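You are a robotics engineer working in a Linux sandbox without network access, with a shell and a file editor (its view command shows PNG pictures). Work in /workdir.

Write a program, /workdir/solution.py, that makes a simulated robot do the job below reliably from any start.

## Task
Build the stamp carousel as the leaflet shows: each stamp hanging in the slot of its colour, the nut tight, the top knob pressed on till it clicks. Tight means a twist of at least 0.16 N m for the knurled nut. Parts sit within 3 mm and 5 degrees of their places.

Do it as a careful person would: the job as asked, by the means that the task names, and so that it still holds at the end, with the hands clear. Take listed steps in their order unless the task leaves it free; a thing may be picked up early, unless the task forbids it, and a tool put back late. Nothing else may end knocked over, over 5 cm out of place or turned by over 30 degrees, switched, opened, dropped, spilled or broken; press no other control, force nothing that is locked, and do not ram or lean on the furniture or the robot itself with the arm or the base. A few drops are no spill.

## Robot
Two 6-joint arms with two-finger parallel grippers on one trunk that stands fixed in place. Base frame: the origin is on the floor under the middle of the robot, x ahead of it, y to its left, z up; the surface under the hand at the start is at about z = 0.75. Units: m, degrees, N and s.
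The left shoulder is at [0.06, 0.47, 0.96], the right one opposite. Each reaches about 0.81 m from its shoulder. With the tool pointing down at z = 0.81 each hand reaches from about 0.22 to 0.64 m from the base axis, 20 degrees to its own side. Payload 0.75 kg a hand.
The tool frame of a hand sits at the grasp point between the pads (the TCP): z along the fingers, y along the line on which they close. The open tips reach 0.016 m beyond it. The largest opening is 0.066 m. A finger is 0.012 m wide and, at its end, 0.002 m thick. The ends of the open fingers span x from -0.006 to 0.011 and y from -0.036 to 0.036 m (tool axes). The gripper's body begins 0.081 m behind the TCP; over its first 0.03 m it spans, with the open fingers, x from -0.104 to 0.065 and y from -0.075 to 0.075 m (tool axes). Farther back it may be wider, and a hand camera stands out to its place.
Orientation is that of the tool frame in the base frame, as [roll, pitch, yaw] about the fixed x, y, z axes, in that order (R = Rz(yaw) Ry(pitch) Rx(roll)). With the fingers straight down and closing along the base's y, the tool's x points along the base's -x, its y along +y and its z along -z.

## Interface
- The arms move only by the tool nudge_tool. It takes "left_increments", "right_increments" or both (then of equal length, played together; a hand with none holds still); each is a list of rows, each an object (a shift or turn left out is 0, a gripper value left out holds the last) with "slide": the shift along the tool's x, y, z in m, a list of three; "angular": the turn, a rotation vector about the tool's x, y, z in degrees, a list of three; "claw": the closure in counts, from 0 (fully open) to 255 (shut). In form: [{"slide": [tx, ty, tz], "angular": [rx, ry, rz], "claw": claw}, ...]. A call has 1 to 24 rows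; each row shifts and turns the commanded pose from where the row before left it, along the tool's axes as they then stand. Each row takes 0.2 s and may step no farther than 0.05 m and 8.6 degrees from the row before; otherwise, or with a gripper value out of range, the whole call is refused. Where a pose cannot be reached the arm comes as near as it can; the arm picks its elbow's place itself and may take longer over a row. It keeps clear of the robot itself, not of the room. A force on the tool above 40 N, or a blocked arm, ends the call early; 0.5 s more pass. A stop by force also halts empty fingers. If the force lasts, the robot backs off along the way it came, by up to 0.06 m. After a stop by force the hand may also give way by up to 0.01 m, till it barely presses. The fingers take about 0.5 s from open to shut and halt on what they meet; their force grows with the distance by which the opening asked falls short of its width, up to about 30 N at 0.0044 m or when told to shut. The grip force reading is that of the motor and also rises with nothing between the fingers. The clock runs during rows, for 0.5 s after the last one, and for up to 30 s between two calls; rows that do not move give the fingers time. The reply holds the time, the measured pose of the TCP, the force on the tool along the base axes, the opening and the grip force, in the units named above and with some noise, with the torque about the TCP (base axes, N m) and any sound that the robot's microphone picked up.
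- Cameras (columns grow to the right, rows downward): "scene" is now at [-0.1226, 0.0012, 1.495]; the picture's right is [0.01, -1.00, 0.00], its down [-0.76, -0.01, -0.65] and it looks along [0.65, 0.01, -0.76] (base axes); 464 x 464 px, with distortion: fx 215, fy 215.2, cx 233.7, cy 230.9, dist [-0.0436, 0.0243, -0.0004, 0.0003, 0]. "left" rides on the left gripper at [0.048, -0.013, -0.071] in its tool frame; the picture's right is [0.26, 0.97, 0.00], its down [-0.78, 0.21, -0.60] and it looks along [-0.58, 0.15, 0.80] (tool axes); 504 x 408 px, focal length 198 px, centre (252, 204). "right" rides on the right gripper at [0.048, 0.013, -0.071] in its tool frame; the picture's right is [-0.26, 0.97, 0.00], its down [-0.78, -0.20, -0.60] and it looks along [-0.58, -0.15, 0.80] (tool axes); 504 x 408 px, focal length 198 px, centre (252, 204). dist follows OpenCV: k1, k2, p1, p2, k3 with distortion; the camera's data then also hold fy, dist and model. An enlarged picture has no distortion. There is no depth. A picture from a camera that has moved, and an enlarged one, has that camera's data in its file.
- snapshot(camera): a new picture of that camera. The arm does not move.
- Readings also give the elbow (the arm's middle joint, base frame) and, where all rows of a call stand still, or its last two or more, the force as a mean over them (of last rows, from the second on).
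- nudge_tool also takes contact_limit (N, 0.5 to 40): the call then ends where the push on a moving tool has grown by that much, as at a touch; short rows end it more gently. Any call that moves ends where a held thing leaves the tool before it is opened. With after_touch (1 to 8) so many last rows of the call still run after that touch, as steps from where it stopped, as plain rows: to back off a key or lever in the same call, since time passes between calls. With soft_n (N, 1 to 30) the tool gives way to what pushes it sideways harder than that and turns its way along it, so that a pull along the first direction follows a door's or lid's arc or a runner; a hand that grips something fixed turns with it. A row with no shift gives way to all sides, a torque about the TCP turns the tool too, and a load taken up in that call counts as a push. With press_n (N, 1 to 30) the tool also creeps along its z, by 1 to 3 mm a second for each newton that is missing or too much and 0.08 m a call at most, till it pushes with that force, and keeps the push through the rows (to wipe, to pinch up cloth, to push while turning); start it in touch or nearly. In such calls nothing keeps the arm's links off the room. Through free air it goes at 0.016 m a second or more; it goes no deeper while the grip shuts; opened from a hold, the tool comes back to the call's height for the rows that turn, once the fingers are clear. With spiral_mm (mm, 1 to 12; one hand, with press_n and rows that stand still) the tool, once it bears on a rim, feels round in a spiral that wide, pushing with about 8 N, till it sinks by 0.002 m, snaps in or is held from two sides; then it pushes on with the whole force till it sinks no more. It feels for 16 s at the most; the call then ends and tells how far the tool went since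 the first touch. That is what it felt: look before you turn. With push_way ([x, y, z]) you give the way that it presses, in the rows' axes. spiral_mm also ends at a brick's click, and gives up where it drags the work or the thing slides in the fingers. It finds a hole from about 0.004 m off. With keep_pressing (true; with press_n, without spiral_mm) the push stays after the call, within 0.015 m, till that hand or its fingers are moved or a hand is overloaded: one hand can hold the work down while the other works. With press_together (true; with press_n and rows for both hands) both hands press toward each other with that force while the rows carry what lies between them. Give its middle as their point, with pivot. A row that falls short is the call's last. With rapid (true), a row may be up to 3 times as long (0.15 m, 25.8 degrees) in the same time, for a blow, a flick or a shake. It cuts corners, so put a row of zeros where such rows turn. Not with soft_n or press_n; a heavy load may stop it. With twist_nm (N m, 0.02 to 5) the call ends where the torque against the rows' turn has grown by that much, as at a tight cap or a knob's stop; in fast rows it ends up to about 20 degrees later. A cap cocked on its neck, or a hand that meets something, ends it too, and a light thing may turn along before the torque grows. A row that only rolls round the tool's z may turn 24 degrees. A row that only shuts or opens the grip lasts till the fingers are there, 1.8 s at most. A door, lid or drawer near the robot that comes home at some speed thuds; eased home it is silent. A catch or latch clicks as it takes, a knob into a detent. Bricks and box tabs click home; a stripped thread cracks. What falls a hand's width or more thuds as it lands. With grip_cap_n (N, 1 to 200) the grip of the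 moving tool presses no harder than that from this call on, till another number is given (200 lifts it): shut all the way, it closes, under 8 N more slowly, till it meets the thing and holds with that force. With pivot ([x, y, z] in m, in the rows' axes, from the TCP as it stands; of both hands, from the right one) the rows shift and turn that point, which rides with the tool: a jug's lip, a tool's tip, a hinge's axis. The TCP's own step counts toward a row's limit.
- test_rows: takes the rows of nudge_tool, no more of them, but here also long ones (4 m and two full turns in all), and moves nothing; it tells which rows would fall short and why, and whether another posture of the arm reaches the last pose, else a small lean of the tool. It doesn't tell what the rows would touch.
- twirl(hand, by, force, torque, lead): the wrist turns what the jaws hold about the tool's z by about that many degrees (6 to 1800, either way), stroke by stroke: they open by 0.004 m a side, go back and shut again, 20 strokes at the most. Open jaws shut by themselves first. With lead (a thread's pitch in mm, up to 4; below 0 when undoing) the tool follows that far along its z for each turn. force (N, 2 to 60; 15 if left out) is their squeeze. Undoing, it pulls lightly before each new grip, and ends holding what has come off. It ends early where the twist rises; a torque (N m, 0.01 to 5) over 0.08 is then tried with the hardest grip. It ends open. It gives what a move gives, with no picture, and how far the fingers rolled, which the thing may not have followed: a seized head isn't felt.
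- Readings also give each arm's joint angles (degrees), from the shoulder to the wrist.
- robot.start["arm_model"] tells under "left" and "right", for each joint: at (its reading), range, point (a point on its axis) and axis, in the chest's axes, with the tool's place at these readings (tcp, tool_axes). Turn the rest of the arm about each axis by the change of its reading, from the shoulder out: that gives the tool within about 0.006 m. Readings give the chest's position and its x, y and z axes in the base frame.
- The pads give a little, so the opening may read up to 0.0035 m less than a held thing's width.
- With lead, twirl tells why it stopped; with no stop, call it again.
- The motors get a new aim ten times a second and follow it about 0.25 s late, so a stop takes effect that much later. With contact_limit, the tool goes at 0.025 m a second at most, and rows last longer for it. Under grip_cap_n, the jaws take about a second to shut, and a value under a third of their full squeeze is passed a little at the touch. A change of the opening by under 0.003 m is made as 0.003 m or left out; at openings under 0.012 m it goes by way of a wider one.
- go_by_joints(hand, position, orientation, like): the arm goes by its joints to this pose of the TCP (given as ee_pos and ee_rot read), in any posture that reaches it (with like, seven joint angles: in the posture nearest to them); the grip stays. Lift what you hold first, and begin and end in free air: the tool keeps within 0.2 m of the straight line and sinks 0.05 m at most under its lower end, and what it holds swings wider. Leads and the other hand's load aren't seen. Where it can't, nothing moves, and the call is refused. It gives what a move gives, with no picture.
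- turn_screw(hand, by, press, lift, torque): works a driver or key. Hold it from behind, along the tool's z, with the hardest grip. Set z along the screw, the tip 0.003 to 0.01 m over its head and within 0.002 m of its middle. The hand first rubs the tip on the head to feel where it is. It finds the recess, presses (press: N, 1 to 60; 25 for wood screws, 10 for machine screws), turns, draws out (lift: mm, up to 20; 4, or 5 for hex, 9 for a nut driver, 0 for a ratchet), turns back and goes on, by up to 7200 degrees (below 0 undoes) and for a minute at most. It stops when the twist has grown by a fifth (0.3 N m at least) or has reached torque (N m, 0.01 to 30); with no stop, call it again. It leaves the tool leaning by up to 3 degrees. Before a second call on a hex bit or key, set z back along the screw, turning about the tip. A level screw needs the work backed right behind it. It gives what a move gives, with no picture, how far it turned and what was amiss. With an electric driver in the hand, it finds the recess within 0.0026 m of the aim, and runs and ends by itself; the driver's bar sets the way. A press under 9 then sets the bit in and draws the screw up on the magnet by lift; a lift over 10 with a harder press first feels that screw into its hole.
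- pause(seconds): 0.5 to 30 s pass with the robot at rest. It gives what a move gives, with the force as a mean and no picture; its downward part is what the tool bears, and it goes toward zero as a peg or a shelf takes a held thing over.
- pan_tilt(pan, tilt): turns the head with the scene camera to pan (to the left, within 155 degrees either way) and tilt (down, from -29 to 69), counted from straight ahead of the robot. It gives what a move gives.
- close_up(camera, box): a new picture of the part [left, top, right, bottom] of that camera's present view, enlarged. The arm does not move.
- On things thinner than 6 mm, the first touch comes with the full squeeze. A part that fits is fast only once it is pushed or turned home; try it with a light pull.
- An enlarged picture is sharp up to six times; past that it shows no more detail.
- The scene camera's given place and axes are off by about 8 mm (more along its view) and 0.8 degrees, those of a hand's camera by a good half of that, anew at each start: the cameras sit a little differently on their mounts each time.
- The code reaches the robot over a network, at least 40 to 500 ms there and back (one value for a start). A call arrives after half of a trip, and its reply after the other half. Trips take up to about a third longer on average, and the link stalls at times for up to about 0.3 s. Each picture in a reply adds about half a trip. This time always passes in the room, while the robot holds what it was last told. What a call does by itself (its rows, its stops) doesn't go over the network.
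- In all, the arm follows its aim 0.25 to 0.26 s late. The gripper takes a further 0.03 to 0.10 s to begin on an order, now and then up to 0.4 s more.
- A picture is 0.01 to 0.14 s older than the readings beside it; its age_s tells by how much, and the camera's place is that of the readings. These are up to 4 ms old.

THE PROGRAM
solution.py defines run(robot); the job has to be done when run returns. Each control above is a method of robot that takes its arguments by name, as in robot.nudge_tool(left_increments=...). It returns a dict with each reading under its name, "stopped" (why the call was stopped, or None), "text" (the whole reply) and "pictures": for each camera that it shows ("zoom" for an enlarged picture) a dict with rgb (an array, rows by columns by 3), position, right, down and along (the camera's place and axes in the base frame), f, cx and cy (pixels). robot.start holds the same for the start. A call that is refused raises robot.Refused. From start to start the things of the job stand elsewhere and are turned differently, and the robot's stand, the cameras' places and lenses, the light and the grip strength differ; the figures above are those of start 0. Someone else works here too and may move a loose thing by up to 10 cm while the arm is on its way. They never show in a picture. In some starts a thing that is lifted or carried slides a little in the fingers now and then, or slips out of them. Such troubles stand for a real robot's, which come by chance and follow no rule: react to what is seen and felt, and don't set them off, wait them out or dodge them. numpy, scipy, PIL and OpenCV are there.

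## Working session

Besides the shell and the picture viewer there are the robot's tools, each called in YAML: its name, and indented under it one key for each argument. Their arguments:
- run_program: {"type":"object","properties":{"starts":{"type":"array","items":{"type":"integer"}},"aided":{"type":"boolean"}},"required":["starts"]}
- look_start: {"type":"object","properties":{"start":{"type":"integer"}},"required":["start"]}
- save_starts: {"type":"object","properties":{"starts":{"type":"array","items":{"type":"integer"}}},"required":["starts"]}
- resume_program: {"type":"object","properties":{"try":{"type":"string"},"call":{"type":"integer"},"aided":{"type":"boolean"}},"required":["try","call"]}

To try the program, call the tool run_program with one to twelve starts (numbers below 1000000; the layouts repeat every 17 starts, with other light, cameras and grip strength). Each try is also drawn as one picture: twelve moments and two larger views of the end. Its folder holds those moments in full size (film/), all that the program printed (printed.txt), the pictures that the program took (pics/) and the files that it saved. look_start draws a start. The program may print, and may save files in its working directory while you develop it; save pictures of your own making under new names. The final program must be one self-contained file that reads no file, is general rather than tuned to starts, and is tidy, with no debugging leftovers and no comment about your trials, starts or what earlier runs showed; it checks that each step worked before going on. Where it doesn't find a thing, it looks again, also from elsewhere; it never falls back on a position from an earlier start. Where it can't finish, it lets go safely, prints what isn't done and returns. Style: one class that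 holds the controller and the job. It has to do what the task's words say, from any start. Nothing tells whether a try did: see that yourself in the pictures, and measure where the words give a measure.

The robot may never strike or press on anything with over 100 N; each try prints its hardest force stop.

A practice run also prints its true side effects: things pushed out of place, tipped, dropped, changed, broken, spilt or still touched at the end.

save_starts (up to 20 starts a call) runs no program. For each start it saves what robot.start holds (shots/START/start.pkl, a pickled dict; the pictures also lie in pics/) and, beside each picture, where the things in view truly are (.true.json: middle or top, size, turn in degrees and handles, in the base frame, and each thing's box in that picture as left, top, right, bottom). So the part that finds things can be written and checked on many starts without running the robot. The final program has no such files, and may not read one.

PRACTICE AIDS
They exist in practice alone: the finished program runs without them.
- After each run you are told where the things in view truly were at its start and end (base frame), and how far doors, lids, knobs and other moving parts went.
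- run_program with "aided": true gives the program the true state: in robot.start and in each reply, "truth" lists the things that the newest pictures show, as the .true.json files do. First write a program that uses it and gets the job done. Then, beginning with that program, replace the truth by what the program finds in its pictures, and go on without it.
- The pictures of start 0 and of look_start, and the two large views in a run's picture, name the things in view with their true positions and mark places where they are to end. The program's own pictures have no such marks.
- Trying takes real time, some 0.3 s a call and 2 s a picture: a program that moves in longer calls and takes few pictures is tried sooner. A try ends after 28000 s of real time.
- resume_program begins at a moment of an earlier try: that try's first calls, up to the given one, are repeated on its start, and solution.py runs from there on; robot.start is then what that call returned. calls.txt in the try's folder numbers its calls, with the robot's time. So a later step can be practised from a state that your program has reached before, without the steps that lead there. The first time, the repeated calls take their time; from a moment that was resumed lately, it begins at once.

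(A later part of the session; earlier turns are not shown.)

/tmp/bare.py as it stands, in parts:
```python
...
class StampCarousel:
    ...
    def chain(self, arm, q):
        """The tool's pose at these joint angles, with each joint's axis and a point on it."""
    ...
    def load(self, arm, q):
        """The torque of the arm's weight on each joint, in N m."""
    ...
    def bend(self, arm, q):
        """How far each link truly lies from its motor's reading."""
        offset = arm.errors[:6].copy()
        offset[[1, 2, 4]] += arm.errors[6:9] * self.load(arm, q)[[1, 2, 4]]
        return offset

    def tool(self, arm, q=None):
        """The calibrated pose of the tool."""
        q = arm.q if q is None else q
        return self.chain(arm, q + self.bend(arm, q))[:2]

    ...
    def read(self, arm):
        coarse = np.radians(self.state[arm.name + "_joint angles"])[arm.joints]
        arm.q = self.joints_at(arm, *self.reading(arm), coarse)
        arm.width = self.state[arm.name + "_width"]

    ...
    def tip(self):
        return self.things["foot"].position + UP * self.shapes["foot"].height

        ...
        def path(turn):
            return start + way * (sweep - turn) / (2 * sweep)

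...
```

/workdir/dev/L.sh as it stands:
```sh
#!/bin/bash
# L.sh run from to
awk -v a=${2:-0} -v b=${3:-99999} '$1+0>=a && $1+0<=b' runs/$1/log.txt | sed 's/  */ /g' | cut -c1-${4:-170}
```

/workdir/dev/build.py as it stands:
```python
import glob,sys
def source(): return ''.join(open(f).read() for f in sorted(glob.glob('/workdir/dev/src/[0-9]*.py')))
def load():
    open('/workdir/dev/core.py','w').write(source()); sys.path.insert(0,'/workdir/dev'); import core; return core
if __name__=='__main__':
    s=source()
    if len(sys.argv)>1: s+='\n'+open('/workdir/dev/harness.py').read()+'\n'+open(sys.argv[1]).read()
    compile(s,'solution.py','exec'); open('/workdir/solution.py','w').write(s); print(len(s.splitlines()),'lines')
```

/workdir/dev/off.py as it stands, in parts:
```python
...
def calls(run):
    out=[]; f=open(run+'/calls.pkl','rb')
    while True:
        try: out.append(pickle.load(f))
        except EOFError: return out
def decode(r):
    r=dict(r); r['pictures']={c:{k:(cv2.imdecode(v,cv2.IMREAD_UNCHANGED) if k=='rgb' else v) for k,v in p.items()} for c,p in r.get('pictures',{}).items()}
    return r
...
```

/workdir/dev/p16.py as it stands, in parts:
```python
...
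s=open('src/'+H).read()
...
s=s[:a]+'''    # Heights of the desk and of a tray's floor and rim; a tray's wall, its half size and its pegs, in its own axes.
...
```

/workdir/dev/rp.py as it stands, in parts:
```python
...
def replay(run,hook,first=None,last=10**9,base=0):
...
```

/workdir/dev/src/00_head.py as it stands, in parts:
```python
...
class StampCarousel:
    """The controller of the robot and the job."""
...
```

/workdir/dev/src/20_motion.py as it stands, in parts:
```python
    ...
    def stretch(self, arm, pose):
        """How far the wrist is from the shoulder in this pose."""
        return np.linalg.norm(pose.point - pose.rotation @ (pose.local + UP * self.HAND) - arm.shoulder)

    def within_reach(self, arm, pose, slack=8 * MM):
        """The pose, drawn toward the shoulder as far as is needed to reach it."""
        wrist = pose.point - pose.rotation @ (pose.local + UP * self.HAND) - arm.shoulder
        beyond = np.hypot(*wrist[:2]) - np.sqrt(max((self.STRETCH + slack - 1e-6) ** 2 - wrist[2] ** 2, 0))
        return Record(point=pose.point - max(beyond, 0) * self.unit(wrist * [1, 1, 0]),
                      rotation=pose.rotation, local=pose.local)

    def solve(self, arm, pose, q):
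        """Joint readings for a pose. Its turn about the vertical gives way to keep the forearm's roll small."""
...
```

View /workdir/pics/a.png

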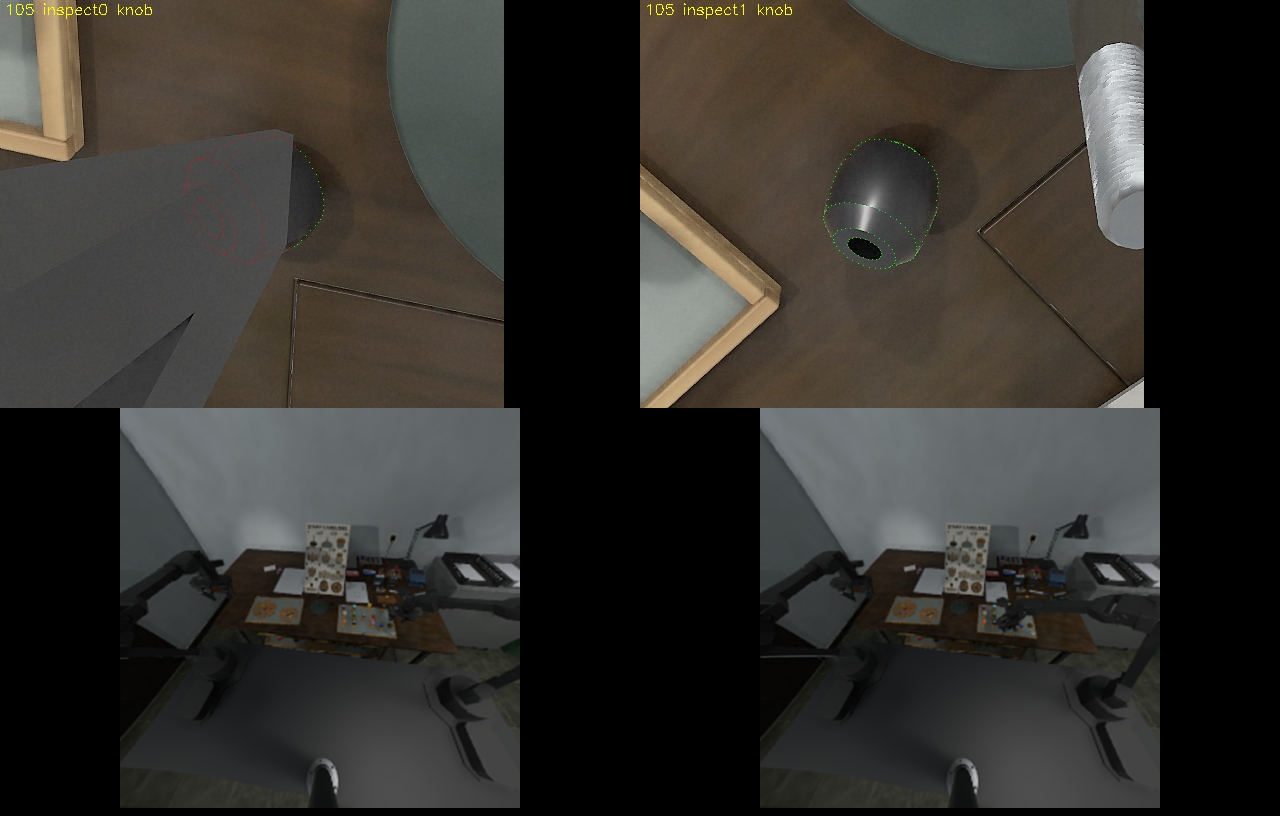

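```bash
cd /workdir; cat dev/off.py | head -60; cat > dev/t61.py <<'E'
import sys,pickle,numpy as np
sys.path.insert(0,'/workdir/dev'); import build; core=build.load(); from rp import decode,Refused
np.set_printoptions(suppress=True,precision=0,linewidth=200)
run='runs/039_start134'; f=open(run+'/calls.pkl','rb'); st=pickle.load(f)
class R: start=decode(st[2]); Refused=Refused
J=core.StampCarousel(R); S=pickle.load(open(run+'/state_0154.pkl','rb')); vars(J).update(S)
a=J.left; print('points',a.points*1000,'\naxes',a.axes,'tcp',a.tcp*1000)
print('tip',J.tip()*1000)
for n in range(1,222):
    name,kw,r=pickle.load(f)
    if r.get('stopped'):
        J.state=r; J.read(a); p,Rm,ax,pts=J.chain(a,a.q+J.bend(a,a.q))
        print(n,'tcp',p*1000,'z',Rm[:,2]*100,'x',Rm[:,0]*100,'elbow',pts[2]*1000,'p3',pts[3]*1000,'wrist',pts[4]*1000,'F',r['left_ft_force'],'q',np.degrees(a.q),'tip in tool',(J.tip()-p)@Rm*1000)
E
python3 dev/t61.py
```

```text
import sys,pickle,time,json,glob; sys.path.insert(0,'/workdir/dev')
import build; core=build.load()
from core import *
from PIL import Image
np.set_printoptions(suppress=True,precision=2,linewidth=220)
def old(run):
    """job and views from an early exploration run"""
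    L=pickle.load(open(run+'/log.pkl','rb')); st=dict(L[0][2]); st['pictures']={}
    for c in('left','right','scene'):
        p=json.load(open(f'{run}/pics/000_{c}.json')); p={k:(np.array(v) if isinstance(v,list) else v) for k,v in p.items()}; p['rgb']=np.array(Image.open(f'{run}/pics/000_{c}.png').convert('RGB')); st['pictures'][c]=p
    J=StampCarousel(Record(start=st)); V={}; T={}
    for l in L[1:]:
        for t in l[2].get('truth',[]): T[tuple(t['centre'])]=t
        if 'left_ee_pos' in l[2]:
            J.state=l[2]; [J.read(a) for a in J.arms]
        if l[0] in('snapshot','close_up'):
            p=dict(list(l[6].values())[0]); p['rgb']=np.array(Image.open(run+'/'+l[4]+'.png'))
            V[l[4]]=J.make_view({'left':J.left,'right':J.right,'scene':J.head}[l[1]['camera']],p)
    return J,V,list(T.values())
def draw(J,view,things,scale=1,gain=1.0,col=None):
    im=cv2.resize(np.clip(255*(view.rgb/255.)**gain,0,255).astype(np.uint8),None,fx=scale,fy=scale,interpolation=cv2.INTER_CUBIC)
    for t in things:
        P,_=J.contour(view,t); ok=J.in_sight(view,P); uv=J.project(view,P)*scale
        for (u,v),o in zip(uv,ok):
            if 0<=u<im.shape[1] and 0<=v<im.shape[0]: im[int(v):int(v)+1,int(u):int(u)+1]=(col or (0,255,0)) if o else (255,0,0)
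        if ok.any() and getattr(t,'tag',None): u,v=uv[ok].min(0); cv2.putText(im,t.tag,(int(u),int(v)-2),0,.35,(255,255,0))
    return im
def sheet(ims,cols,f='/workdir/pics/a.png'):
    h=max(i.shape[0] for i in ims); w=max(i.shape[1] for i in ims); o=np.zeros((h*((len(ims)+cols-1)//cols),w*cols,3),np.uint8)
    for k,i in enumerate(ims): o[k//cols*h:k//cols*h+i.shape[0],k%cols*w:k%cols*w+i.shape[1]]=i
    Image.fromarray(o).save(f)
def calls(run):
    out=[]; f=open(run+'/calls.pkl','rb')
    while True:
        try: out.append(pickle.load(f))
        except EOFError: return out
def decode(r):
    r=dict(r); r['pictures']={c:{k:(cv2.imdecode(v,cv2.IMREAD_UNCHANGED) if k=='rgb' else v) for k,v in p.items()} for c,p in r.get('pictures',{}).items()}
    return r
def replay(run):
    L=calls(run); J=StampCarousel(Record(start=decode(L[0][2]),Refused=OSError)); V=[]; T={}
    for i,(n,kw,r) in enumerate(L[1:]):
        for t in r.get('truth',[]): T[tuple(t['centre'])]=t
        if 'left_ee_pos' in r: J.state=r; [J.read(a) for a in J.arms]
        if n in('snapshot','close_up') and 'refused' not in r:
            V.append(J.make_view({'left':J.left,'right':J.right,'scene':J.head}[kw['camera']],list(decode(r)['pictures'].values())[0])); V[-1].n=i+1; V[-1].zoom=n=='close_up'
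    return J,V,list(T.values())
def crop(J,view,point,size,things=(),px=250,gain=.8):
    d=(point-view.position)@view.rotation[:,2]; r=size*view.f/d; c=J.project(view,point); k=px/(2*r)
    M=np.array([[k,0,px/2-k*(c[0]-.5)-.5],[0,k,px/2-k*(c[1]-.5)-.5]])
    im=cv2.warpAffine(view.rgb,M,(px,px),flags=cv2.INTER_CUBIC); im=(255*(im/255.)**gain).astype(np.uint8)
    for t in things:
        P,_=J.contour(view,t); ok=J.in_sight(view,P); uv=(J.project(view,P)-c)*k+px/2
        for (u,v),o in zip(uv,ok):
            if 0<=u<px and 0<=v<px: im[int(v),int(u)]=(0,255,0) if o else (255,0,0)
    return im
def best_views(J,V,point,n):
    W=[v for v in V if J.in_sight(v,point[None])[0]]
    return sorted(W,key=lambda v:np.linalg.norm(point-v.position)/v.f)[:n]
def calibrated(run):
points [[  60.  470.  912.]
 [  60.  470.  960.]
 [ 115.  376. 1246.]
 [ 215.  204. 1272.]
 [ 265.  119. 1286.]
 [ 264.  120. 1181.]] 
axes [[ 0.  0. -1.]
 [ 1.  1.  0.]
 [ 1.  1.  0.]
 [-0.  1. -0.]
 [ 1.  1. -0.]
 [ 0. -0.  1.]] tcp [ 264.  121. 1086.]
tip [517. 115. 928.]
160 tcp [561.  31. 881.] z [ 17. -54. -83.] x [ 17. -81.  56.] elbow [ 285.  310. 1092.] p3 [ 446.  196. 1061.] wrist [ 527.  139. 1046.] F [11.0, -8.8, 0.8] q [ 34.  53.  46.  26.  57. 128.] tip in tool [-49.  20. -91.]
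170 tcp [560.  32. 882.] z [ 16. -54. -83.] x [ 18. -81.  56.] elbow [ 285.  310. 1091.] p3 [ 447.  196. 1062.] wrist [ 528.  139. 1047.] F [11.7, -8.3, 1.2] q [ 34.  53.  45.  26.  58. 128.] tip in tool [-50.  20. -90.]
180 tcp [563.  31. 891.] z [ 18. -60. -78.] x [-18.  76. -62.] elbow [ 284.  317. 1101.] p3 [ 446.  206. 1065.] wrist [ 527.  150. 1047.] F [1.6, -1.0, 0.3] q [ 33.  51.  49.  32.  54. -56.] tip in tool [ 49. -22. -87.]
190 tcp [562.  30. 879.] z [ 17. -53. -83.] x [ 18. -81.  56.] elbow [ 287.  309. 1087.] p3 [ 448.  194. 1059.] wrist [ 529.  137. 1045.] F [8.5, -6.1, 2.4] q [ 34.  54.  44.  26.  58. 128.] tip in tool [-50.  21. -93.]
200 tcp [562.  31. 877.] z [ 17. -53. -83.] x [ 17. -81.  56.] elbow [ 286.  309. 1088.] p3 [ 447.  195. 1058.] wrist [ 528.  137. 1043.] F [5.9, -3.5, 1.2] q [ 34.  54.  45.  26.  57. 128.] tip in tool [-48.  21. -95.]
210 tcp [567.  25. 870.] z [ 17. -60. -78.] x [-16.  76. -63.] elbow [ 290.  312. 1085.] p3 [ 451.  201. 1046.] wrist [ 532.  145. 1026.] F [16.6, -12.5, 0.5] q [ 34.  54.  47.  32.  53. -58.] tip in tool [  41.  -25. -108.]
220 tcp [563.  22. 871.] z [ 17. -60. -78.] x [-14.  77. -63.] elbow [ 288.  311. 1088.] p3 [ 448.  199. 1047.] wrist [ 529.  143. 1026.] F [0.4, -0.6, -1.6] q [ 34.  54.  48.  33.  52. -58.] tip in tool [  42.  -22. -109.]
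```

```bash
cd /workdir; dev/L.sh 039_start148 880 1360 200 | grep -v -E "colour| move | settle " | awk '/twist/{printf "%s(%s) ", $3,$5; next} {print ""; printf "%s", $0}' | cut -c1-420 | tail -90
```

```text
0.09(31) 0.03(15) 0.11(-3) 0.07(-20) 0.03(-37) 0.09(-53) 
889 confirm nut q0.68 [-1.6 -1. 0.4] [-0.5 0.1] yaw 0.0-0.02(31) 0.04(14) 0.07(-3) 0.07(-20) -0.01(-37) 0.01(-53) 
901 confirm nut q0.69 [-0.9 -0.4 0.1] [-0.5 0.1] yaw 0.00.05(31) 0.02(14) 0.04(-3) 0.01(-20) 0.08(-37) 0.02(-53) 
915 confirm nut q0.67 [ 0. -0. 0.2] [-0.5 0.1] yaw 0.0-0.02(31) 0.02(14) -0.00(-3) 0.09(-20) 0.08(-37) 0.05(-53) 
927 confirm nut q0.68 [-0.1 -0.3 -0.1] [-0.5 0.1] yaw 0.00.09(31) 0.06(14) 0.00(-3) 0.02(-21) -0.01(-37) 0.00(-53) 
939 confirm nut q0.68 [-0.3 -0.1 0.1] [-0.5 0.1] yaw 0.00.05(31) 0.00(14) 0.03(-3) 0.05(-20) 0.06(-37) 0.02(-53) 
952 confirm nut q0.64 [ 0.1 -0.1 -0. ] [-0.5 0.1] yaw 0.00.02(32) 0.03(14) 0.06(-3) 0.02(-20) 0.05(-37) 0.05(-53) 
964 confirm nut q0.66 [ 0.1 0.2 -0. ] [-0.5 0.1] yaw 0.00.04(31) 0.04(14) 0.01(-3) 0.03(-20) 0.03(-37) 0.01(-53) 
976 confirm nut q0.65 [-0.1 0. 0.1] [-0.5 0.1] yaw 0.00.04(31) 0.05(14) -0.04(-3) 0.02(-20) -0.03(-37) 0.07(-53) 
988 confirm nut q0.66 [-0. 0. -0.] [-0.5 0.1] yaw 0.00.09(32) 0.02(15) -0.07(-3) 0.04(-20) 0.02(-37) 0.10(-53) 
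1000 confirm nut q0.67 [-0.5 -0.1 0.1] [-0.5 0.1] yaw 0.00.06(32) 0.08(14) 0.03(-3) 0.04(-20) 0.03(-37) 0.07(-53) 
1012 confirm nut q0.67 [-0.3 -0.2 0. ] [-0.5 0.1] yaw 0.00.06(31) 0.01(15) 0.03(-3) 0.03(-20) -0.01(-37) 0.07(-53) 
1024 confirm nut q0.67 [-0.2 0.1 -0. ] [-0.5 0.1] yaw 0.00.01(31) 0.04(14) 0.06(-3) 0.04(-20) 0.03(-37) 0.06(-53) 
1036 confirm nut q0.66 [-0.2 -0.3 0.1] [-0.5 0.1] yaw 0.00.05(31) 0.01(14) 0.03(-3) 0.04(-20) 0.10(-37) -0.00(-53) 
1048 confirm nut q0.66 [-0. 0. -0.1] [-0.5 0.1] yaw 0.00.05(32) 0.04(15) 0.07(-2) 0.08(-20) 0.03(-37) 0.03(-53) 
1060 confirm nut q0.65 [ 0.1 0. -0. ] [-0.5 0.1] yaw 0.00.03(32) 0.06(14) 0.03(-3) -0.04(-20) 0.00(-37) 0.09(-53) 
1072 confirm nut q0.67 [0. 0.1 0. ] [-0.5 0.1] yaw 0.00.07(32) 0.07(15) 0.09(-3) 0.02(-20) 0.04(-37) 0.05(-53) 
1084 confirm nut q0.67 [-0.7 -0.4 0.1] [-0.5 0.1] yaw 0.0-0.01(31) 0.05(14) -0.01(-3) 0.01(-20) 0.05(-37) 0.10(-53) 
1096 confirm nut q0.65 [0.1 0.1 0. ] [-0.5 0.1] yaw 0.0-0.00(31) 0.03(14) -0.01(-3) -0.01(-20) 0.05(-37) 0.10(-53) 
1108 confirm nut q0.68 [ 0.2 -0.1 -0.1] [-0.5 0.1] yaw 0.00.09(31) 0.03(15) 0.03(-3) 0.08(-20) 0.03(-37) 0.09(-54) 
1121 confirm nut q0.67 [-0.4 -0.1 -0.1] [-0.5 0.1] yaw 0.00.06(31) 0.04(14) 0.05(-2) 0.10(-20) 0.05(-37) 0.09(-53) 
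1133 confirm nut q0.65 [-0.2 -0. 0.1] [-0.5 0.1] yaw 0.00.08(32) 0.04(14) -0.02(-3) 0.01(-20) 0.08(-37) 0.08(-53) 
1145 confirm nut q0.64 [ 0. -0.1 0.1] [-0.5 0.1] yaw 0.00.07(31) -0.03(14) 0.03(-3) 0.01(-20) 0.09(-37) 0.06(-53) 
1160 confirm nut q0.66 [-0.3 -0. 0.1] [-0.5 0.1] yaw 0.00.13(32) 0.27(16) 0.16(10) 0.29(1) 0.29(-3) 0.18(-8) 0.09(-18) 0.21(-34) 0.23(-43) 0.18(-52) 0.17(-53) 
1177 confirm nut q0.60 [-2.2 3.3 -0. ] [-0.5 0.1] yaw 0.0-0.02(39) 0.33(24) 0.31(19) 0.23(14) 0.03(4) 0.19(-13) 
1186 TEXT nudge_tool ['stopped in row 6 (left hand): the held thing left the tool; the commanded pose is now the measured one']
1187 TROUBLE the left arm stopped: stopped in row 6 (left hand): the held thing left the tool; the commanded pose is now the measured one | tighten:1769 screw:1799 stroke:1750 follow:352 send:335
1187 >recover
1190 >foot_stays
1191 <foot_stays False
1194 on_post nut 2.1 q0.67 [-0.3 -0. ]
1197 confirm nut q0.77 [-0.4 0.9 0.6] [-0.3 -0. ] yaw 0.00.37(33) 0.39(28) 0.22(23) 0.12(14) 0.23(-3) 0.31(-13) 0.22(-18) 0.24(-27) 0.11(-36) 0.18(-52) 0.18(-54) 
1214 confirm nut NONE
1214 TROUBLE the nut is not where it was | tighten:1762 lose:1388
1214 >recover
1217 >foot_stays
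1218 <foot_stays True
1221 on_post nut 1.3 q0.73 [-0.8 -0.2]
1224 confirm nut q0.79 [-1.1 1.1 0.9] [-0.8 -0.2] yaw 0.00.36(32) 0.38(28) 0.29(23) 0.15(13) 0.19(-4) 0.33(-20) 0.26(-25) 0.21(-34) 0.09(-43) 0.12(-52) 
1240 confirm nut NONE
1240 TROUBLE the nut is not where it was | tighten:1762 lose:1388
1240 >recover
1243 >foot_stays
1244 <foot_stays True
1247 on_post nut -0.7 q0.60 [-0. 1.2]
1250 confirm nut q0.56 [-0.2 2.4 0.1] [-0. 1.2] yaw 0.00.23(32) 0.10(22) 0.35(6) 0.29(2) 0.25(-7) 0.11(-17) 0.25(-33) 0.29(-42) 0.22(-51) 0.07(-53) 
1267 confirm nut NONE
1267 TROUBLE the nut is not where it was | tighten:1762 lose:1388
1267 >recover
1270 >foot_stays
1271 <foot_stays True
1274 on_post nut 0.9 q0.74 [-0.7 -0.1]
1277 confirm nut q0.77 [-1.1 1.1 1.1] [-0.7 -0.1] yaw 0.00.24(30) 0.34(22) 0.26(17) 0.15(8) 0.30(-7) 0.24(-16) 0.17(-25) 0.08(-42) 0.28(-50) 
1292 confirm nut q0.57 [0. 2.8 0.6] [-0.7 -0.1] yaw 0.00.31(38) 0.24(33) 0.12(24) 0.27(9) 0.30(0) 0.22(-4) 0.12(-13) 0.27(-29) 0.27(-38) 0.24(-46) 0.23(-50) 
1309 confirm nut NONE
1309 TROUBLE the nut is not where it was | tighten:1762 lose:1388
1309 >recover
1312 >foot_stays
1313 <foot_stays True
1316 on_post nut -0.7 q0.69 [0.2 1.2]
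1319 confirm nut q0.51 [-1.3 3.2 0.1] [0.2 1.2] yaw 0.00.24(31) 0.30(22) 0.17(13) 0.21(-3) 0.11(-12) 0.08(-28) 
1328 TEXT nudge_tool ['stopped in row 5 (left hand): the held thing left the tool; the commanded pose is now the measured one']
1329 TROUBLE the left arm stopped: stopped in row 5 (left hand): the held thing left the tool; the commanded pose is now the measured one | tighten:1769 screw:1799 stroke:1750 follow:352 send:335
1329 >recover
1332 >foot_stays
1333 <foot_stays False
1336 on_post nut 5.5 q0.62 [ 0.8 -0.8]
1339 confirm nut q0.69 [ 0.7 -0.8 -1. ] [ 0.8 -0.8] yaw 0.00.14(32) 0.25(15) 0.21(5) 0.07(-4) 0.20(-21) 0.02(-39) 
1348 TEXT nudge_tool ['stopped in row 7 (left hand): the held thing left the tool; the commanded pose is now the measured one']
1349 TROUBLE the left arm stopped: stopped in row 7 (left hand): the held thing left the tool; the commanded pose is now the measured one | tighten:1769 screw:1799 stroke:1750 follow:352 send:335
1349 SAVE before <lambda> hands t=2720 cpu=82
1349 >recover
1352 >foot_stays
1353 <foot_stays False
1353 SAVE end t=2729 cpu=82
```

```bash
cd /workdir; dev/L.sh 039_start145 1077 1300 170 | grep -v -E "colour| move | settle |free_spot knob|>find|>stand" | head -90; echo; dev/L.sh 039_start135 1001 1050 170 | grep -v -E "colour| move | settle |free_spot knob|>find|>stand"; for r in 141 143; do grep -A12 ">stand_up knob" runs/039_start$r/log.txt | grep -E "grasp|put_down"; grep "inspect knob" runs/039_start$r/log.txt; done
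```

```text
1077 SAVE before press_on knob t=2004 cpu=78
1079 <free_spot [ 405.9 -268.2 755. ]
1083 confirm knob q0.84 [0.4 0.1 0.1] [ 25.1 -19.3] yaw 0.0
1083 grasp right knob room 7.9 z [ 33.5 -25.8 -90.6] axis [ 43.7 -33.7 -83.4]
1088 hold right knob q0.27 w27.2 [-1.6 -0. -4.3] d [0. 0. 0.] [0. 0. 0.]
1088 >put_down right [ 405.9 -268.2 755. ] -35.0
1091 hold right knob q0.35 w27.2 [ 4.2 -0.6 -3.3] d [ 5.8 -0.6 1.1] [-0. -6.2 0. ]
1100 inspect knob [ 399.6 -272.4 770.9] q0.80 m0.70 [ 395.8 -280.4 768.1] 781.0 axis [ 0.1 1.3 -100. ]
1102 <free_spot [ 405.9 -232.2 755. ]
1106 confirm knob q0.90 [-0.3 -0.3 -0.4] [-0.6 -0.7] yaw 0.0
1106 grasp right knob room 13.8 z [-49.9 -28.2 -81.9] axis [ -1. -1.3 -100. ]
1113 hold right knob q0.88 w24.5 [9.2 0.6 0.5] d [ 0.4 0.6 -0.1] [-0.2 -0.5 -0.1]
1113 >put_down right [ 405.9 -232.2 755. ] 45.0
1116 hold right knob q0.76 w24.5 [9.1 0.6 0.6] d [-0.1 -0. 0.2] [-0.1 -0.1 -0.1]
1125 inspect knob [ 417.1 -227. 767.8] q0.73 m0.66 [ 411.8 -224.2 767.8] 767.8 axis [82.8 56.1 -0. ]
1127 <free_spot [ 501.9 -220.2 755. ]
1128 TROUBLE the right arm cannot take a pose | press_on:1812 bring:1709 ready:1582 stand_up:1569 travel:497 follow:345
1128 >recover
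1128 >foot_stays
1129 <foot_stays True
1130 <free_spot [ 501.9 -220.2 755. ]
1131 TROUBLE the right arm cannot take a pose | press_on:1812 bring:1709 ready:1582 stand_up:1569 travel:497 follow:345
1131 >recover
1131 >foot_stays
1132 <foot_stays True
1133 <free_spot [ 405.9 -292.2 755. ]
1137 confirm knob q0.80 [ 0. -0.3 -0.2] [47.3 32.3] yaw 0.2
1137 grasp right knob room 28.4 z [ 14.4 9.7 -98.5] axis [82.6 56.4 -0.1]
1142 hold right knob q0.76 w24.5 [18.3 0.6 5.1] d [1.9 0.6 0.2] [0. 0.3 0.2]
1142 >put_down right [ 405.9 -292.2 755. ] 10.019347464871146
1144 hold right knob q0.71 w24.5 [18.3 0.6 5.1] d [ 0. 0. -0.] [0. 0.1 0.1]
1153 inspect knob [ 417.1 -285.3 766.3] q0.75 m0.67 [ 417.6 -284.8 767.3] 767.3 axis [88.7 46.1 -0.6]
1155 <free_spot [ 405.9 -232.2 755. ]
1158 confirm knob q0.79 [-0. -0. -0.2] [50.8 26.4] yaw 0.0
1158 grasp right knob room 18.3 z [ 15.4 8. -98.5] axis [88.7 46.1 -0.5]
1163 hold right knob q0.75 w24.5 [19.3 0.7 4.8] d [0.7 0.7 0.1] [ 0. -0.2 0. ]
1163 >put_down right [ 405.9 -232.2 755. ] 10.31547880095441
1165 hold right knob q0.77 w24.5 [19.3 0.7 4.9] d [-0. -0. 0.] [-0. 0.1 -0. ]
1174 inspect knob [ 417.1 -225.3 766.5] q0.75 m0.67 [ 417.7 -225. 767.6] 767.6 axis [82.4 56.7 -0. ]
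1176 <free_spot [ 405.9 -292.2 755. ]
1180 confirm knob q0.79 [-0.1 -0.2 -0.2] [47.2 32.5] yaw 0.0
1180 grasp right knob room 30.0 z [ 14.3 9.8 -98.5] axis [82.4 56.7 -0. ]
1185 hold right knob q0.75 w24.5 [19. 0.6 5.6] d [0.7 0.6 0.7] [0. 0. 0.1]
1185 >put_down right [ 405.9 -292.2 755. ] 10.015048085258272
1187 hold right knob q0.74 w24.5 [19. 0.6 5.6] d [-0. 0. 0.] [ 0. -0. 0.1]
1196 inspect knob [ 417.5 -286.1 766.3] q0.75 m0.67 [ 418.3 -285.9 768. ] 767.9 axis [88.7 46.3 0.1]
1198 <free_spot [ 405.9 -232.2 755. ]
1201 confirm knob q0.79 [ 0. -0.3 -0.5] [50.7 26.7] yaw 0.2
1201 grasp right knob room 17.6 z [ 15.4 8. -98.5] axis [88.5 46.6 -0.2]
1207 hold right knob q0.71 w24.5 [19.9 0.7 8.7] d [0. 0.7 0.7] [ 0. -0.1 0.2]
1207 >put_down right [ 405.9 -232.2 755. ] 9.916547215743918
1209 hold right knob q0.71 w24.5 [19.9 0.7 8.8] d [-0. 0. 0.1] [ 0. -0. 0.1]
1218 inspect knob [ 416.4 -224.7 766.4] q0.75 m0.68 [ 416.8 -223.8 767.2] 767.3 axis [83. 55.8 -0.5]
1220 <free_spot [ 405.9 -280.2 755. ]
1224 confirm knob q0.80 [ 0. -0.3 -0. ] [47.6 31.9] yaw -0.0
1224 grasp right knob room 31.2 z [ 14.4 9.7 -98.5] axis [83.1 55.7 -0.5]
1229 hold right knob q0.77 w24.5 [19. 0.6 5.7] d [-0.3 0.6 0.2] [ 0. -0.2 0.1]
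1229 >put_down right [ 405.9 -280.2 755. ] 10.26771838908077
1231 hold right knob q0.76 w24.5 [19. 0.7 5.7] d [-0. 0. 0.] [0. 0. 0.1]
1235 TROUBLE the knob does not stay upright | press_on:1812 bring:1709 ready:1583
1235 >recover
1238 >foot_stays
1239 <foot_stays True
1245 inspect knob [ 417.3 -274. 766.6] q0.74 m0.65 [ 417.5 -273.5 768. ] 767.9 axis [87.9 47.6 0.1]
1247 <free_spot [ 345.9 -376.2 750. ]
1250 confirm knob q0.79 [ 0.3 -0.2 -0.4] [50.2 27.7] yaw 0.4
1250 grasp right knob room 27.5 z [ 15.3 8.3 -98.5] axis [87.6 48.3 -0.2]
1255 hold right knob q0.72 w24.5 [19.2 0.6 6.5] d [1. 0.6 0.7] [0. 0.3 0.2]
1255 >put_down right [ 345.9 -376.2 750. ] 9.94688139546264
1257 hold right knob q0.84 w24.3 [20.6 0.6 8.3] d [1.4 0.1 1.9] [0. 0.2 0.1]
1266 inspect knob [ 358.7 -371.7 761.8] q0.59 m0.56 [ 359. -371. 763.2] 763.3 axis [94.8 31.8 -0.6]
1268 <free_spot [ 417.9 -268.2 755. ]
1271 confirm knob q0.75 [-0.2 -0.2 0.1] [54.3 18.2] yaw 0.0
1271 grasp right knob room 5.9 z [-54.4 -18.2 -81.9] axis [94.8 31.9 -0.3]
1276 hold right knob q0.67 w24.5 [15.6 0.7 18.8] d [-0. 0.7 0. ] [-0.1 -0. 0.1]
1276 >put_down right [ 417.9 -268.2 755. ] 52.28
1279 hold right knob q0.68 w24.5 [15.3 0.8 19.8] d [-0.3 0.1 1.1] [ 0. -2. -0.1]
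1288 inspect knob [ 417.8 -268.4 766.6] q0.91 m0.84 [ 419.1 -267.8 767.6] 754.6 axis [ -0. -0. 100.]
1294 tip left 11 [499.1 93. 929.3] [-2.9 1.5 1.4]
1294 >shift_aside knob left 11
1296 <free_spot [403.1 -66. 755. ]
1296 PICK right knob 0 [ 419.1 -267.8 754.6]
1300 confirm knob q0.88 [-0. -0.2 -0.1] [0. 0.] yaw 0.0
1300 grasp right knob room 31.9 z [ 0. 0. -100.] axis [ 0. 0. 100.]

1001 SAVE before press_on knob t=1930 cpu=103
1003 <free_spot [ 308.3 -219.9 755. ]
1007 confirm knob q0.81 [ 0.1 -0.3 0.5] [ 0.4 -0. ] yaw -0.0
1007 grasp right knob room 6.0 z [ 12.5 -56. -81.9] axis [ 0.7 -0.1 -100. ]
1012 hold right knob q0.78 w24.4 [11.7 -0.6 -1.7] d [ 1. -0.6 -0.2] [-0.3 -0.2 -0.2]
1012 >put_down right [ 308.3 -219.9 755. ] 45.0
1015 hold right knob q0.74 w24.4 [11.6 -0.6 -1.7] d [-0.1 -0. 0. ] [-0.3 0.3 -0.2]
1024 inspect knob [ 316.9 -211.2 768. ] q0.78 m0.67 [ 310.9 -208.8 766.6] 766.3 axis [68.6 72.7 1.8]
1027 <free_spot [ 392.3 -231.9 755. ]
1031 confirm knob q0.80 [-0.8 -0.6 0.7] [39.7 41.3] yaw -0.6
1031 grasp right knob room 30.8 z [-39.4 -41.7 -81.9] axis [69.3 72. 2.1]
1036 hold right knob q0.85 w24.4 [16.4 -0.1 19.1] d [ 0.7 -0.1 -0.6] [-0.1 0.3 0.1]
1036 >put_down right [ 392.3 -231.9 755. ] 52.28
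1039 hold right knob q0.66 w24.8 [16.4 -0.2 19.3] d [-0.1 -0.1 0.2] [-0. 0. 0.]
1048 inspect knob [ 393.2 -232. 766.8] q0.88 m0.78 [ 393. -231. 767.3] 754.3 axis [ -0. -0. 100.]
1094 grasp right knob room 7.9 z [ -4.2 -42.1 -90.6] axis [ 9.9 99.5  0.7]
1100 >put_down right [ 464.8 -268.   755. ] 52.28
103 inspect knob [ 486.2 -462.7  763. ] q0.68 m0.59 [ 489.6 -465.5  762.3] 762.2 axis [ 9.9 99.5  0.6]
1112 inspect knob [ 468.9 -266.   769.6] q0.87 m0.82 [ 463.5 -267.8  767.5] 754.4 axis [  0.  -0. 100.]
1009 grasp right knob room 22.6 z [ 31.  -48.2 -81.9] axis [-54.   84.2   0.9]
1015 >put_down right [ 351.4 -183.9  755. ] 52.28
104 inspect knob [ 435.4 -312.9  763. ] q0.68 m0.62 [ 437.8 -314.4  763.9] 763.8 axis [-54.1  84.1   0.4]
1027 inspect knob [ 350.7 -182.2  767.5] q0.81 m0.76 [ 351.  -183.4  768.4] 755.4 axis [  0.   0. 100.]
```

```bash
cd /workdir; grep "inspect washer" runs/039_start140/log.txt; dev/L.sh 039_start140 775 880 170 | grep -v -E "colour"
```

```text
95 inspect washer [571.6 -68.9 754.2] q0.86 m0.77 [571.9 -68.4 752.8] 748.4 axis [  0.  -0. 100.]
848 inspect washer [571.9 -68.1 753.1] NONE
870 inspect washer [588.  -51.1 754.3] q0.85 m0.72 [588.  -50.9 752.8] 748.5 axis [  0.  -0. 100.]
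775 move [480.1 158.8 845.5] [ 0.2 0.2 -0.5] F [-0.5 1.5 4.3]
778 move [480.4 157.9 876.5] [-0.2 0.3 -0.2] F [ 4.5 -4.4 -5.4]
778 SAVE before hang small disc t=1404 cpu=74
781 disc small disc q0.72 [-0.1 0. 0.2] [-0.3 0.2] yaw 0.9
781 slots left 8 [] [('pink', 29, 0.91, 1.0), ('teal', 89, 0.91, 0.9), ('white', 149, 0.86, 0.6), ('brown', -150, 0.79, 0.7), ('gray', -90, 0.8, 0.9), ('black', -30, 0.74
781 SAVE before thread washer t=1408 cpu=74
786 tip left 5 [495.7 117.4 928.2] [0.5 0.3 0.3]
786 >shift_aside washer left 5
786 >free_spot washer 0.04
788 <free_spot [399.7 -54. 755. ]
788 PICK right washer 21 [571.9 -68.4 748.5]
792 confirm washer q0.86 [ 0.2 -0.2 0.3] [-0. -0.] yaw 0.0
792 grasp right washer room -1.3 z [ 33. 14.1 -93.4] axis [ -0. -0. 100.]
794 settle [-0.7 -1.6 0.9] -> [ 0.7 0.1 -1.2] 1
795 move [572.1 -68.7 748.7] [-1.8 -1.9 -5.9] F [-18.7 -15.6 6.2]
797 move [572.1 -68.7 759.2] [1.3 0.6 2.3] F [ 4.4 3. -7.4]
797 TROUBLE the fingers do not get hold of the washer | thread:1732 bring:1715 fetch:1605 shift_aside:1598 pick:2114 pick:1408 _gr:2171 grasp:1441
797 >recover
799 move [568.7 -70. 822.3] [ 0.2 0.3 -2.6] F [ 3. 1.7 -5.6]
801 >foot_stays
802 <foot_stays True
807 tip left 5 [495. 117.7 929.3] [-0.6 0.3 1.4]
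807 >shift_aside washer left 5
807 >free_spot washer 0.04
809 <free_spot [399. -54. 755.]
809 PICK right washer 24 [572.1 -68.7 748.7]
813 confirm washer q0.85 [-0.2 0.5 0.1] [-0. -0.] yaw 0.0
813 grasp right washer room -1.7 z [ 15.1 37.7 -91.4] axis [ -0. -0. 100.]
815 settle [-1.5 0.7 -0.9] -> [0.1 0.1 0.3] 1
816 move [571.9 -68.1 748.8] [-0.2 -0.6 -1.8] F [-20.7 -13.3 6.4]
818 settle [-0.2 -0.6 -1.8] -> [ 0.1 -0.4 -1.4] 2
821 move [571.9 -68.1 759.3] [-0.8 0.7 1.2] F [-21.3 -13.9 2.6]
821 TROUBLE the fingers do not get hold of the washer | thread:1732 bring:1715 fetch:1605 shift_aside:1598 pick:2114 pick:1408 _gr:2171 grasp:1441
821 >recover
823 move [571.2 -72.5 820.7] [-0.4 -0.1 -1.9] F [ 1.7 2.1 -6.6]
825 >foot_stays
826 <foot_stays True
831 tip left 5 [495.1 117.8 929.3] [0. 0. 1.4]
831 >shift_aside washer left 5
831 >free_spot washer 0.04
833 <free_spot [411.1 -54. 755. ]
833 PICK right washer 31 [571.9 -68.1 748.8]
837 confirm washer NONE
837 TROUBLE the washer is not where it was | thread:1732 bring:1715 fetch:1605 shift_aside:1598 pick:2114 pick:1398 lose:1388
837 >recover
839 move [565.9 -65.8 846.8] [ 0.2 -0.7 -0.6] F [-0.4 -0.8 -7.2]
841 >foot_stays
842 <foot_stays True
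842 >find washer
848 inspect washer [571.9 -68.1 753.1] NONE
848 >scan [ 421.9 -218.1] [721.9 81.9]
870 inspect washer [588. -51.1 754.3] q0.85 m0.72 [588. -50.9 752.8] 748.5 axis [ 0. -0. 100.]
877 tip left 5 [494.7 117.9 929.8] [-0.4 0.1 1.8]
877 >shift_aside washer left 5
877 >free_spot washer 0.04
879 <free_spot [410.7 -54. 755. ]
879 PICK right washer 33 [588. -50.9 748.5]
```

```bash
cd /workdir; grep -E "^[0-9]+ grasp" runs/03[789]_*/log.txt | sed 's/  */ /g' | awk '{for(i=1;i<=NF;i++) if($i=="room" && $(i+1)<4) print}' | cut -c6-140; cat > dev/t62.py <<'E'
import sys,pickle,numpy as np
sys.path.insert(0,'/workdir/dev'); from rp import *
np.set_printoptions(suppress=True,precision=1,linewidth=200)
def hook(M,F):
    o=M.StampCarousel.follow
    def follow(s,arm,poses,*a,**k):
        try: return o(s,arm,poses,*a,**k)
        except RuntimeError as e:
            if 'cannot take' in str(e):
                print(F.n,'limits',np.degrees(arm.limits).T); q=arm.q
                for p in poses:
                    p=s.within_reach(arm,p,.012); q=s.solve(arm,p,q); P,R=s.tool(arm,q); print(p.point*1e3,p.rotation[:,2]*100,np.degrees(q),'miss %.1f'%(np.linalg.norm(P+R@p.local-p.point)*1e3),'stretch %.3f'%s.stretch(arm,p))
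                raise End
            raise
    M.StampCarousel.follow=follow
replay('runs/039_start145',hook,1077)
E
OMP_NUM_THREADS=1 python3 dev/t62.py
```

```text
037_start121/log.txt:160 grasp left short sleeve room 2.1 z [ 7.1 -33.4 -94. ] axis [ 0. 0. 100.]
037_start123/log.txt:775 grasp right washer room -1.5 z [ 33. 14. -93.4] axis [ 0. -0. 100.]
037_start123/log.txt:795 grasp right washer room -2.0 z [ 21.6 28.6 -93.4] axis [ 0. -0. 100.]
037_start123/log.txt:822 grasp right washer room -1.3 z [ 33. 13.9 -93.4] axis [ 0. -0. 100.]
037_start123/log.txt:843 grasp right washer room -1.9 z [ 28.3 22. -93.4] axis [ 0. -0. 100.]
037_start123/log.txt:863 grasp right washer room -1.9 z [ 28.3 22. -93.4] axis [ 0. -0. 100.]
037_start123/log.txt:884 grasp right washer room -1.9 z [ 28.3 22. -93.4] axis [ 0. -0. 100.]
037_start123/log.txt:904 grasp right washer room -2.0 z [ 28.3 22. -93.4] axis [ 0. -0. 100.]
037_start124/log.txt:606 grasp right washer room 2.0 z [ 0. 0. -100.] axis [ -0. -0. 100.]
037_start127/log.txt:686 grasp right nut room 3.6 z [ 0. 0. -100.] axis [ 0. 0. 100.]
037_start127/log.txt:974 grasp right knob room 1.4 z [ 0. 0. -100.] axis [ -0. 0. 100.]
038_start130/log.txt:116 grasp right short sleeve room 2.7 z [ 0. 0. -100.] axis [ -0. -0. 100.]
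038_start132/log.txt:557 grasp right washer room -1.2 z [ 0. 0. -100.] axis [ 0. -0. 100.]
038_start132/log.txt:952 grasp right knob room 1.8 z [ 2.5 32.5 -94.6] axis [ -0. -0. 100.]
038_start133/log.txt:891 grasp right nut room 0.7 z [ 42.3 0. -90.6] axis [36.4 -0.2 93.2]
039_start136/log.txt:556 grasp right washer room 2.7 z [ 32. -25.1 -91.4] axis [ -0. 0. 100.]
039_start136/log.txt:587 grasp right nut room 3.3 z [ 0. 0. -100.] axis [-40.8 3.8 91.2]
039_start139/log.txt:791 grasp right washer room 2.8 z [ 0. 0. -100.] axis [ -0. -0. 100.]
039_start140/log.txt:792 grasp right washer room -1.3 z [ 33. 14.1 -93.4] axis [ -0. -0. 100.]
039_start140/log.txt:813 grasp right washer room -1.7 z [ 15.1 37.7 -91.4] axis [ -0. -0. 100.]
039_start140/log.txt:1313 grasp right knob room -1.4 z [ 0. 0. -100.] axis [ 0. 0. 100.]
039_start141/log.txt:621 grasp right washer room 2.4 z [ 0. 0. -100.] axis [ -0. -0. 100.]
039_start148/log.txt:822 grasp right nut room 3.9 z [ 10.4 -0.9 -99.5] axis [ 0. 0. 100.]
1128 limits [[-175. -104.    2. -175. -105. -175.]
 [ 175.   70.  178.  175.  126.  175.]]
[ 299.4 -502.9 1001.8] [ -4.3   0.5 -99.9] [ -8.7 -17.1 115.7   0.7  87.1   1.8] miss 0.0 stretch 0.372
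[ 315.  -489.  1001.8] [ -9.1   0.6 -99.6] [ -5.1 -12.5 111.6   0.7  89.2   1.8] miss 0.0 stretch 0.389
[ 329.7 -473.2 1001.8] [-13.8   0.2 -99. ] [ -1.6  -7.9 107.3   0.8  91.7   1.9] miss 0.0 stretch 0.406
[ 343.4 -455.8 1001.8] [-18.4  -0.9 -98.3] [  2.   -3.4 102.7   0.8  94.4   2. ] miss 0.0 stretch 0.424
[ 356.  -436.6 1001.8] [-22.9  -2.5 -97.3] [ 5.5  1.2 97.9  0.8 97.4  2.1] miss 0.0 stretch 0.442
[ 367.1 -415.8 1001.8] [-27.2  -4.6 -96.1] [  9.1   5.7  92.8   0.8 100.6   2.1] miss 0.0 stretch 0.460
[ 376.8 -393.5 1001.8] [-31.3  -7.3 -94.7] [ 12.6  10.3  87.4   0.9 104.2   2.2] miss 0.0 stretch 0.478
[ 384.9 -369.8 1001.8] [-35.1 -10.5 -93.1] [ 16.1  15.   81.6   0.9 108.    2.3] miss 0.0 stretch 0.496
[ 391.1 -344.9 1001.8] [-38.4 -14.1 -91.2] [ 19.7  19.8  75.3   0.9 112.2   2.4] miss 0.0 stretch 0.515
[ 395.5 -318.7 1001.8] [-41.4 -18.1 -89.2] [ 23.2  24.8  68.3   1.  116.8   2.5] miss 0.0 stretch 0.533
[ 397.9 -291.6 1001.8] [-43.9 -22.5 -87. ] [ 26.8  30.2  60.5   1.  121.9   2.6] miss 0.0 stretch 0.551
[ 398.1 -263.6 1001.8] [-46.  -27.2 -84.5] [ 30.3  36.3  51.3   1.1 126.    2.7] miss 6.8 stretch 0.570
[ 396.1 -234.9 1001.8] [-47.5 -32.2 -81.9] [ 33.9  44.4  37.3   1.2 126.    2.9] miss 39.6 stretch 0.588
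[ 396.1 -234.9 1001.8] [-47.5 -32.2 -81.9] [ 33.9  44.4  37.3   1.2 126.    2.9] miss 39.6 stretch 0.588
[ 396.6 -234.6  983. ] [-47.5 -32.2 -81.9] [ 33.9  43.3  43.3   1.2 126.    2.9] miss 20.8 stretch 0.582
[ 397.1 -234.3  964.2] [-47.5 -32.2 -81.9] [ 33.9  43.2  47.3   1.2 126.    2.8] miss 6.1 stretch 0.577
[ 397.6 -233.9  945.3] [-47.5 -32.2 -81.9] [ 33.9  43.6  50.2   1.2 124.3   2.8] miss 0.0 stretch 0.572
[ 398.1 -233.6  926.5] [-47.5 -32.2 -81.9] [ 33.9  44.3  52.5   1.1 121.3   2.8] miss 0.0 stretch 0.568
[ 398.6 -233.2  907.7] [-47.5 -32.2 -81.9] [ 33.9  45.2  54.4   1.1 118.4   2.8] miss 0.0 stretch 0.564
[ 399.1 -232.9  888.8] [-47.5 -32.2 -81.9] [ 33.9  46.3  56.    1.1 115.7   2.7] miss 0.0 stretch 0.561
[ 399.5 -232.6  870. ] [-47.5 -32.2 -81.9] [ 33.9  47.7  57.2   1.1 113.2   2.7] miss 0.0 stretch 0.558
[ 400.  -232.2  851.2] [-47.5 -32.2 -81.9] [ 33.9  49.2  58.    1.1 110.9   2.7] miss 0.0 stretch 0.557
[ 400.5 -231.9  832.3] [-47.5 -32.2 -81.9] [ 33.9  50.8  58.6   1.1 108.6   2.7] miss 0.0 stretch 0.556
[ 401.  -231.5  813.5] [-47.5 -32.2 -81.9] [ 33.9  52.7  58.8   1.1 106.6   2.7] miss 0.0 stretch 0.555
```

```bash
cd /workdir; cat > dev/t63.py <<'E'
import sys,pickle,glob,numpy as np
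sys.path.insert(0,'/workdir/dev')
seen={}
for r in sorted(glob.glob('runs/03[3-9]_*'))[::-1]:
    n=int(r.split('start')[1]); S=sorted(glob.glob(r+'/state_*.pkl'))
    if not S or n%17 in seen: continue
    try: T=pickle.load(open(S[0],'rb'))['things']
    except Exception as e: print(r,e); continue
    f=T['foot'].position; d=sorted((round(np.hypot(*(t.position-f)[:2])*1e3),k) for k,t in T.items() if k!='foot')
    seen[n%17]=1; print(n%17,r[5:],d[:3],[(k,round(np.degrees(np.arccos(t.rotation[2,2])))) for k,t in T.items() if t.rotation[2,2]<.98])
E
python3 dev/t63.py | sort -n
```

```text
0 039_start136 [(132, 'purple'), (141, 'white'), (165, 'orange')] [('nut', 26)]
1 039_start137 [(148, 'white'), (173, 'orange'), (200, 'small disc')] []
2 037_start121 [(140, 'green'), (191, 'white'), (194, 'short sleeve')] []
3 039_start139 [(144, 'purple'), (200, 'teal'), (201, 'orange')] []
4 039_start140 [(110, 'purple'), (167, 'white'), (188, 'teal')] [('nut', 21)]
5 039_start141 [(151, 'white'), (189, 'orange'), (190, 'purple')] [('knob', 90)]
6 033_start6 [(131, 'gray'), (164, 'purple'), (200, 'orange')] [('long sleeve', 180)]
7 039_start143 [(147, 'purple'), (154, 'white'), (173, 'small disc')] [('knob', 90)]
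8 037_start127 [(114, 'green'), (125, 'red'), (151, 'purple')] []
9 039_start145 [(129, 'white'), (130, 'orange'), (187, 'teal')] [('knob', 146)]
10 038_start129 [(122, 'white'), (144, 'orange'), (148, 'purple')] [('nut', 21)]
11 038_start130 [(157, 'gray'), (167, 'purple'), (170, 'white')] []
12 039_start148 [(120, 'green'), (164, 'small disc'), (166, 'white')] []
13 038_start132 [(138, 'white'), (169, 'teal'), (170, 'purple')] []
14 038_start133 [(158, 'purple'), (164, 'white'), (184, 'orange')] []
15 039_start134 [(101, 'knob'), (154, 'purple'), (172, 'white')] [('knob', 146)]
16 039_start135 [(148, 'green'), (148, 'purple'), (161, 'white')] [('nut', 20), ('knob', 179)]
```

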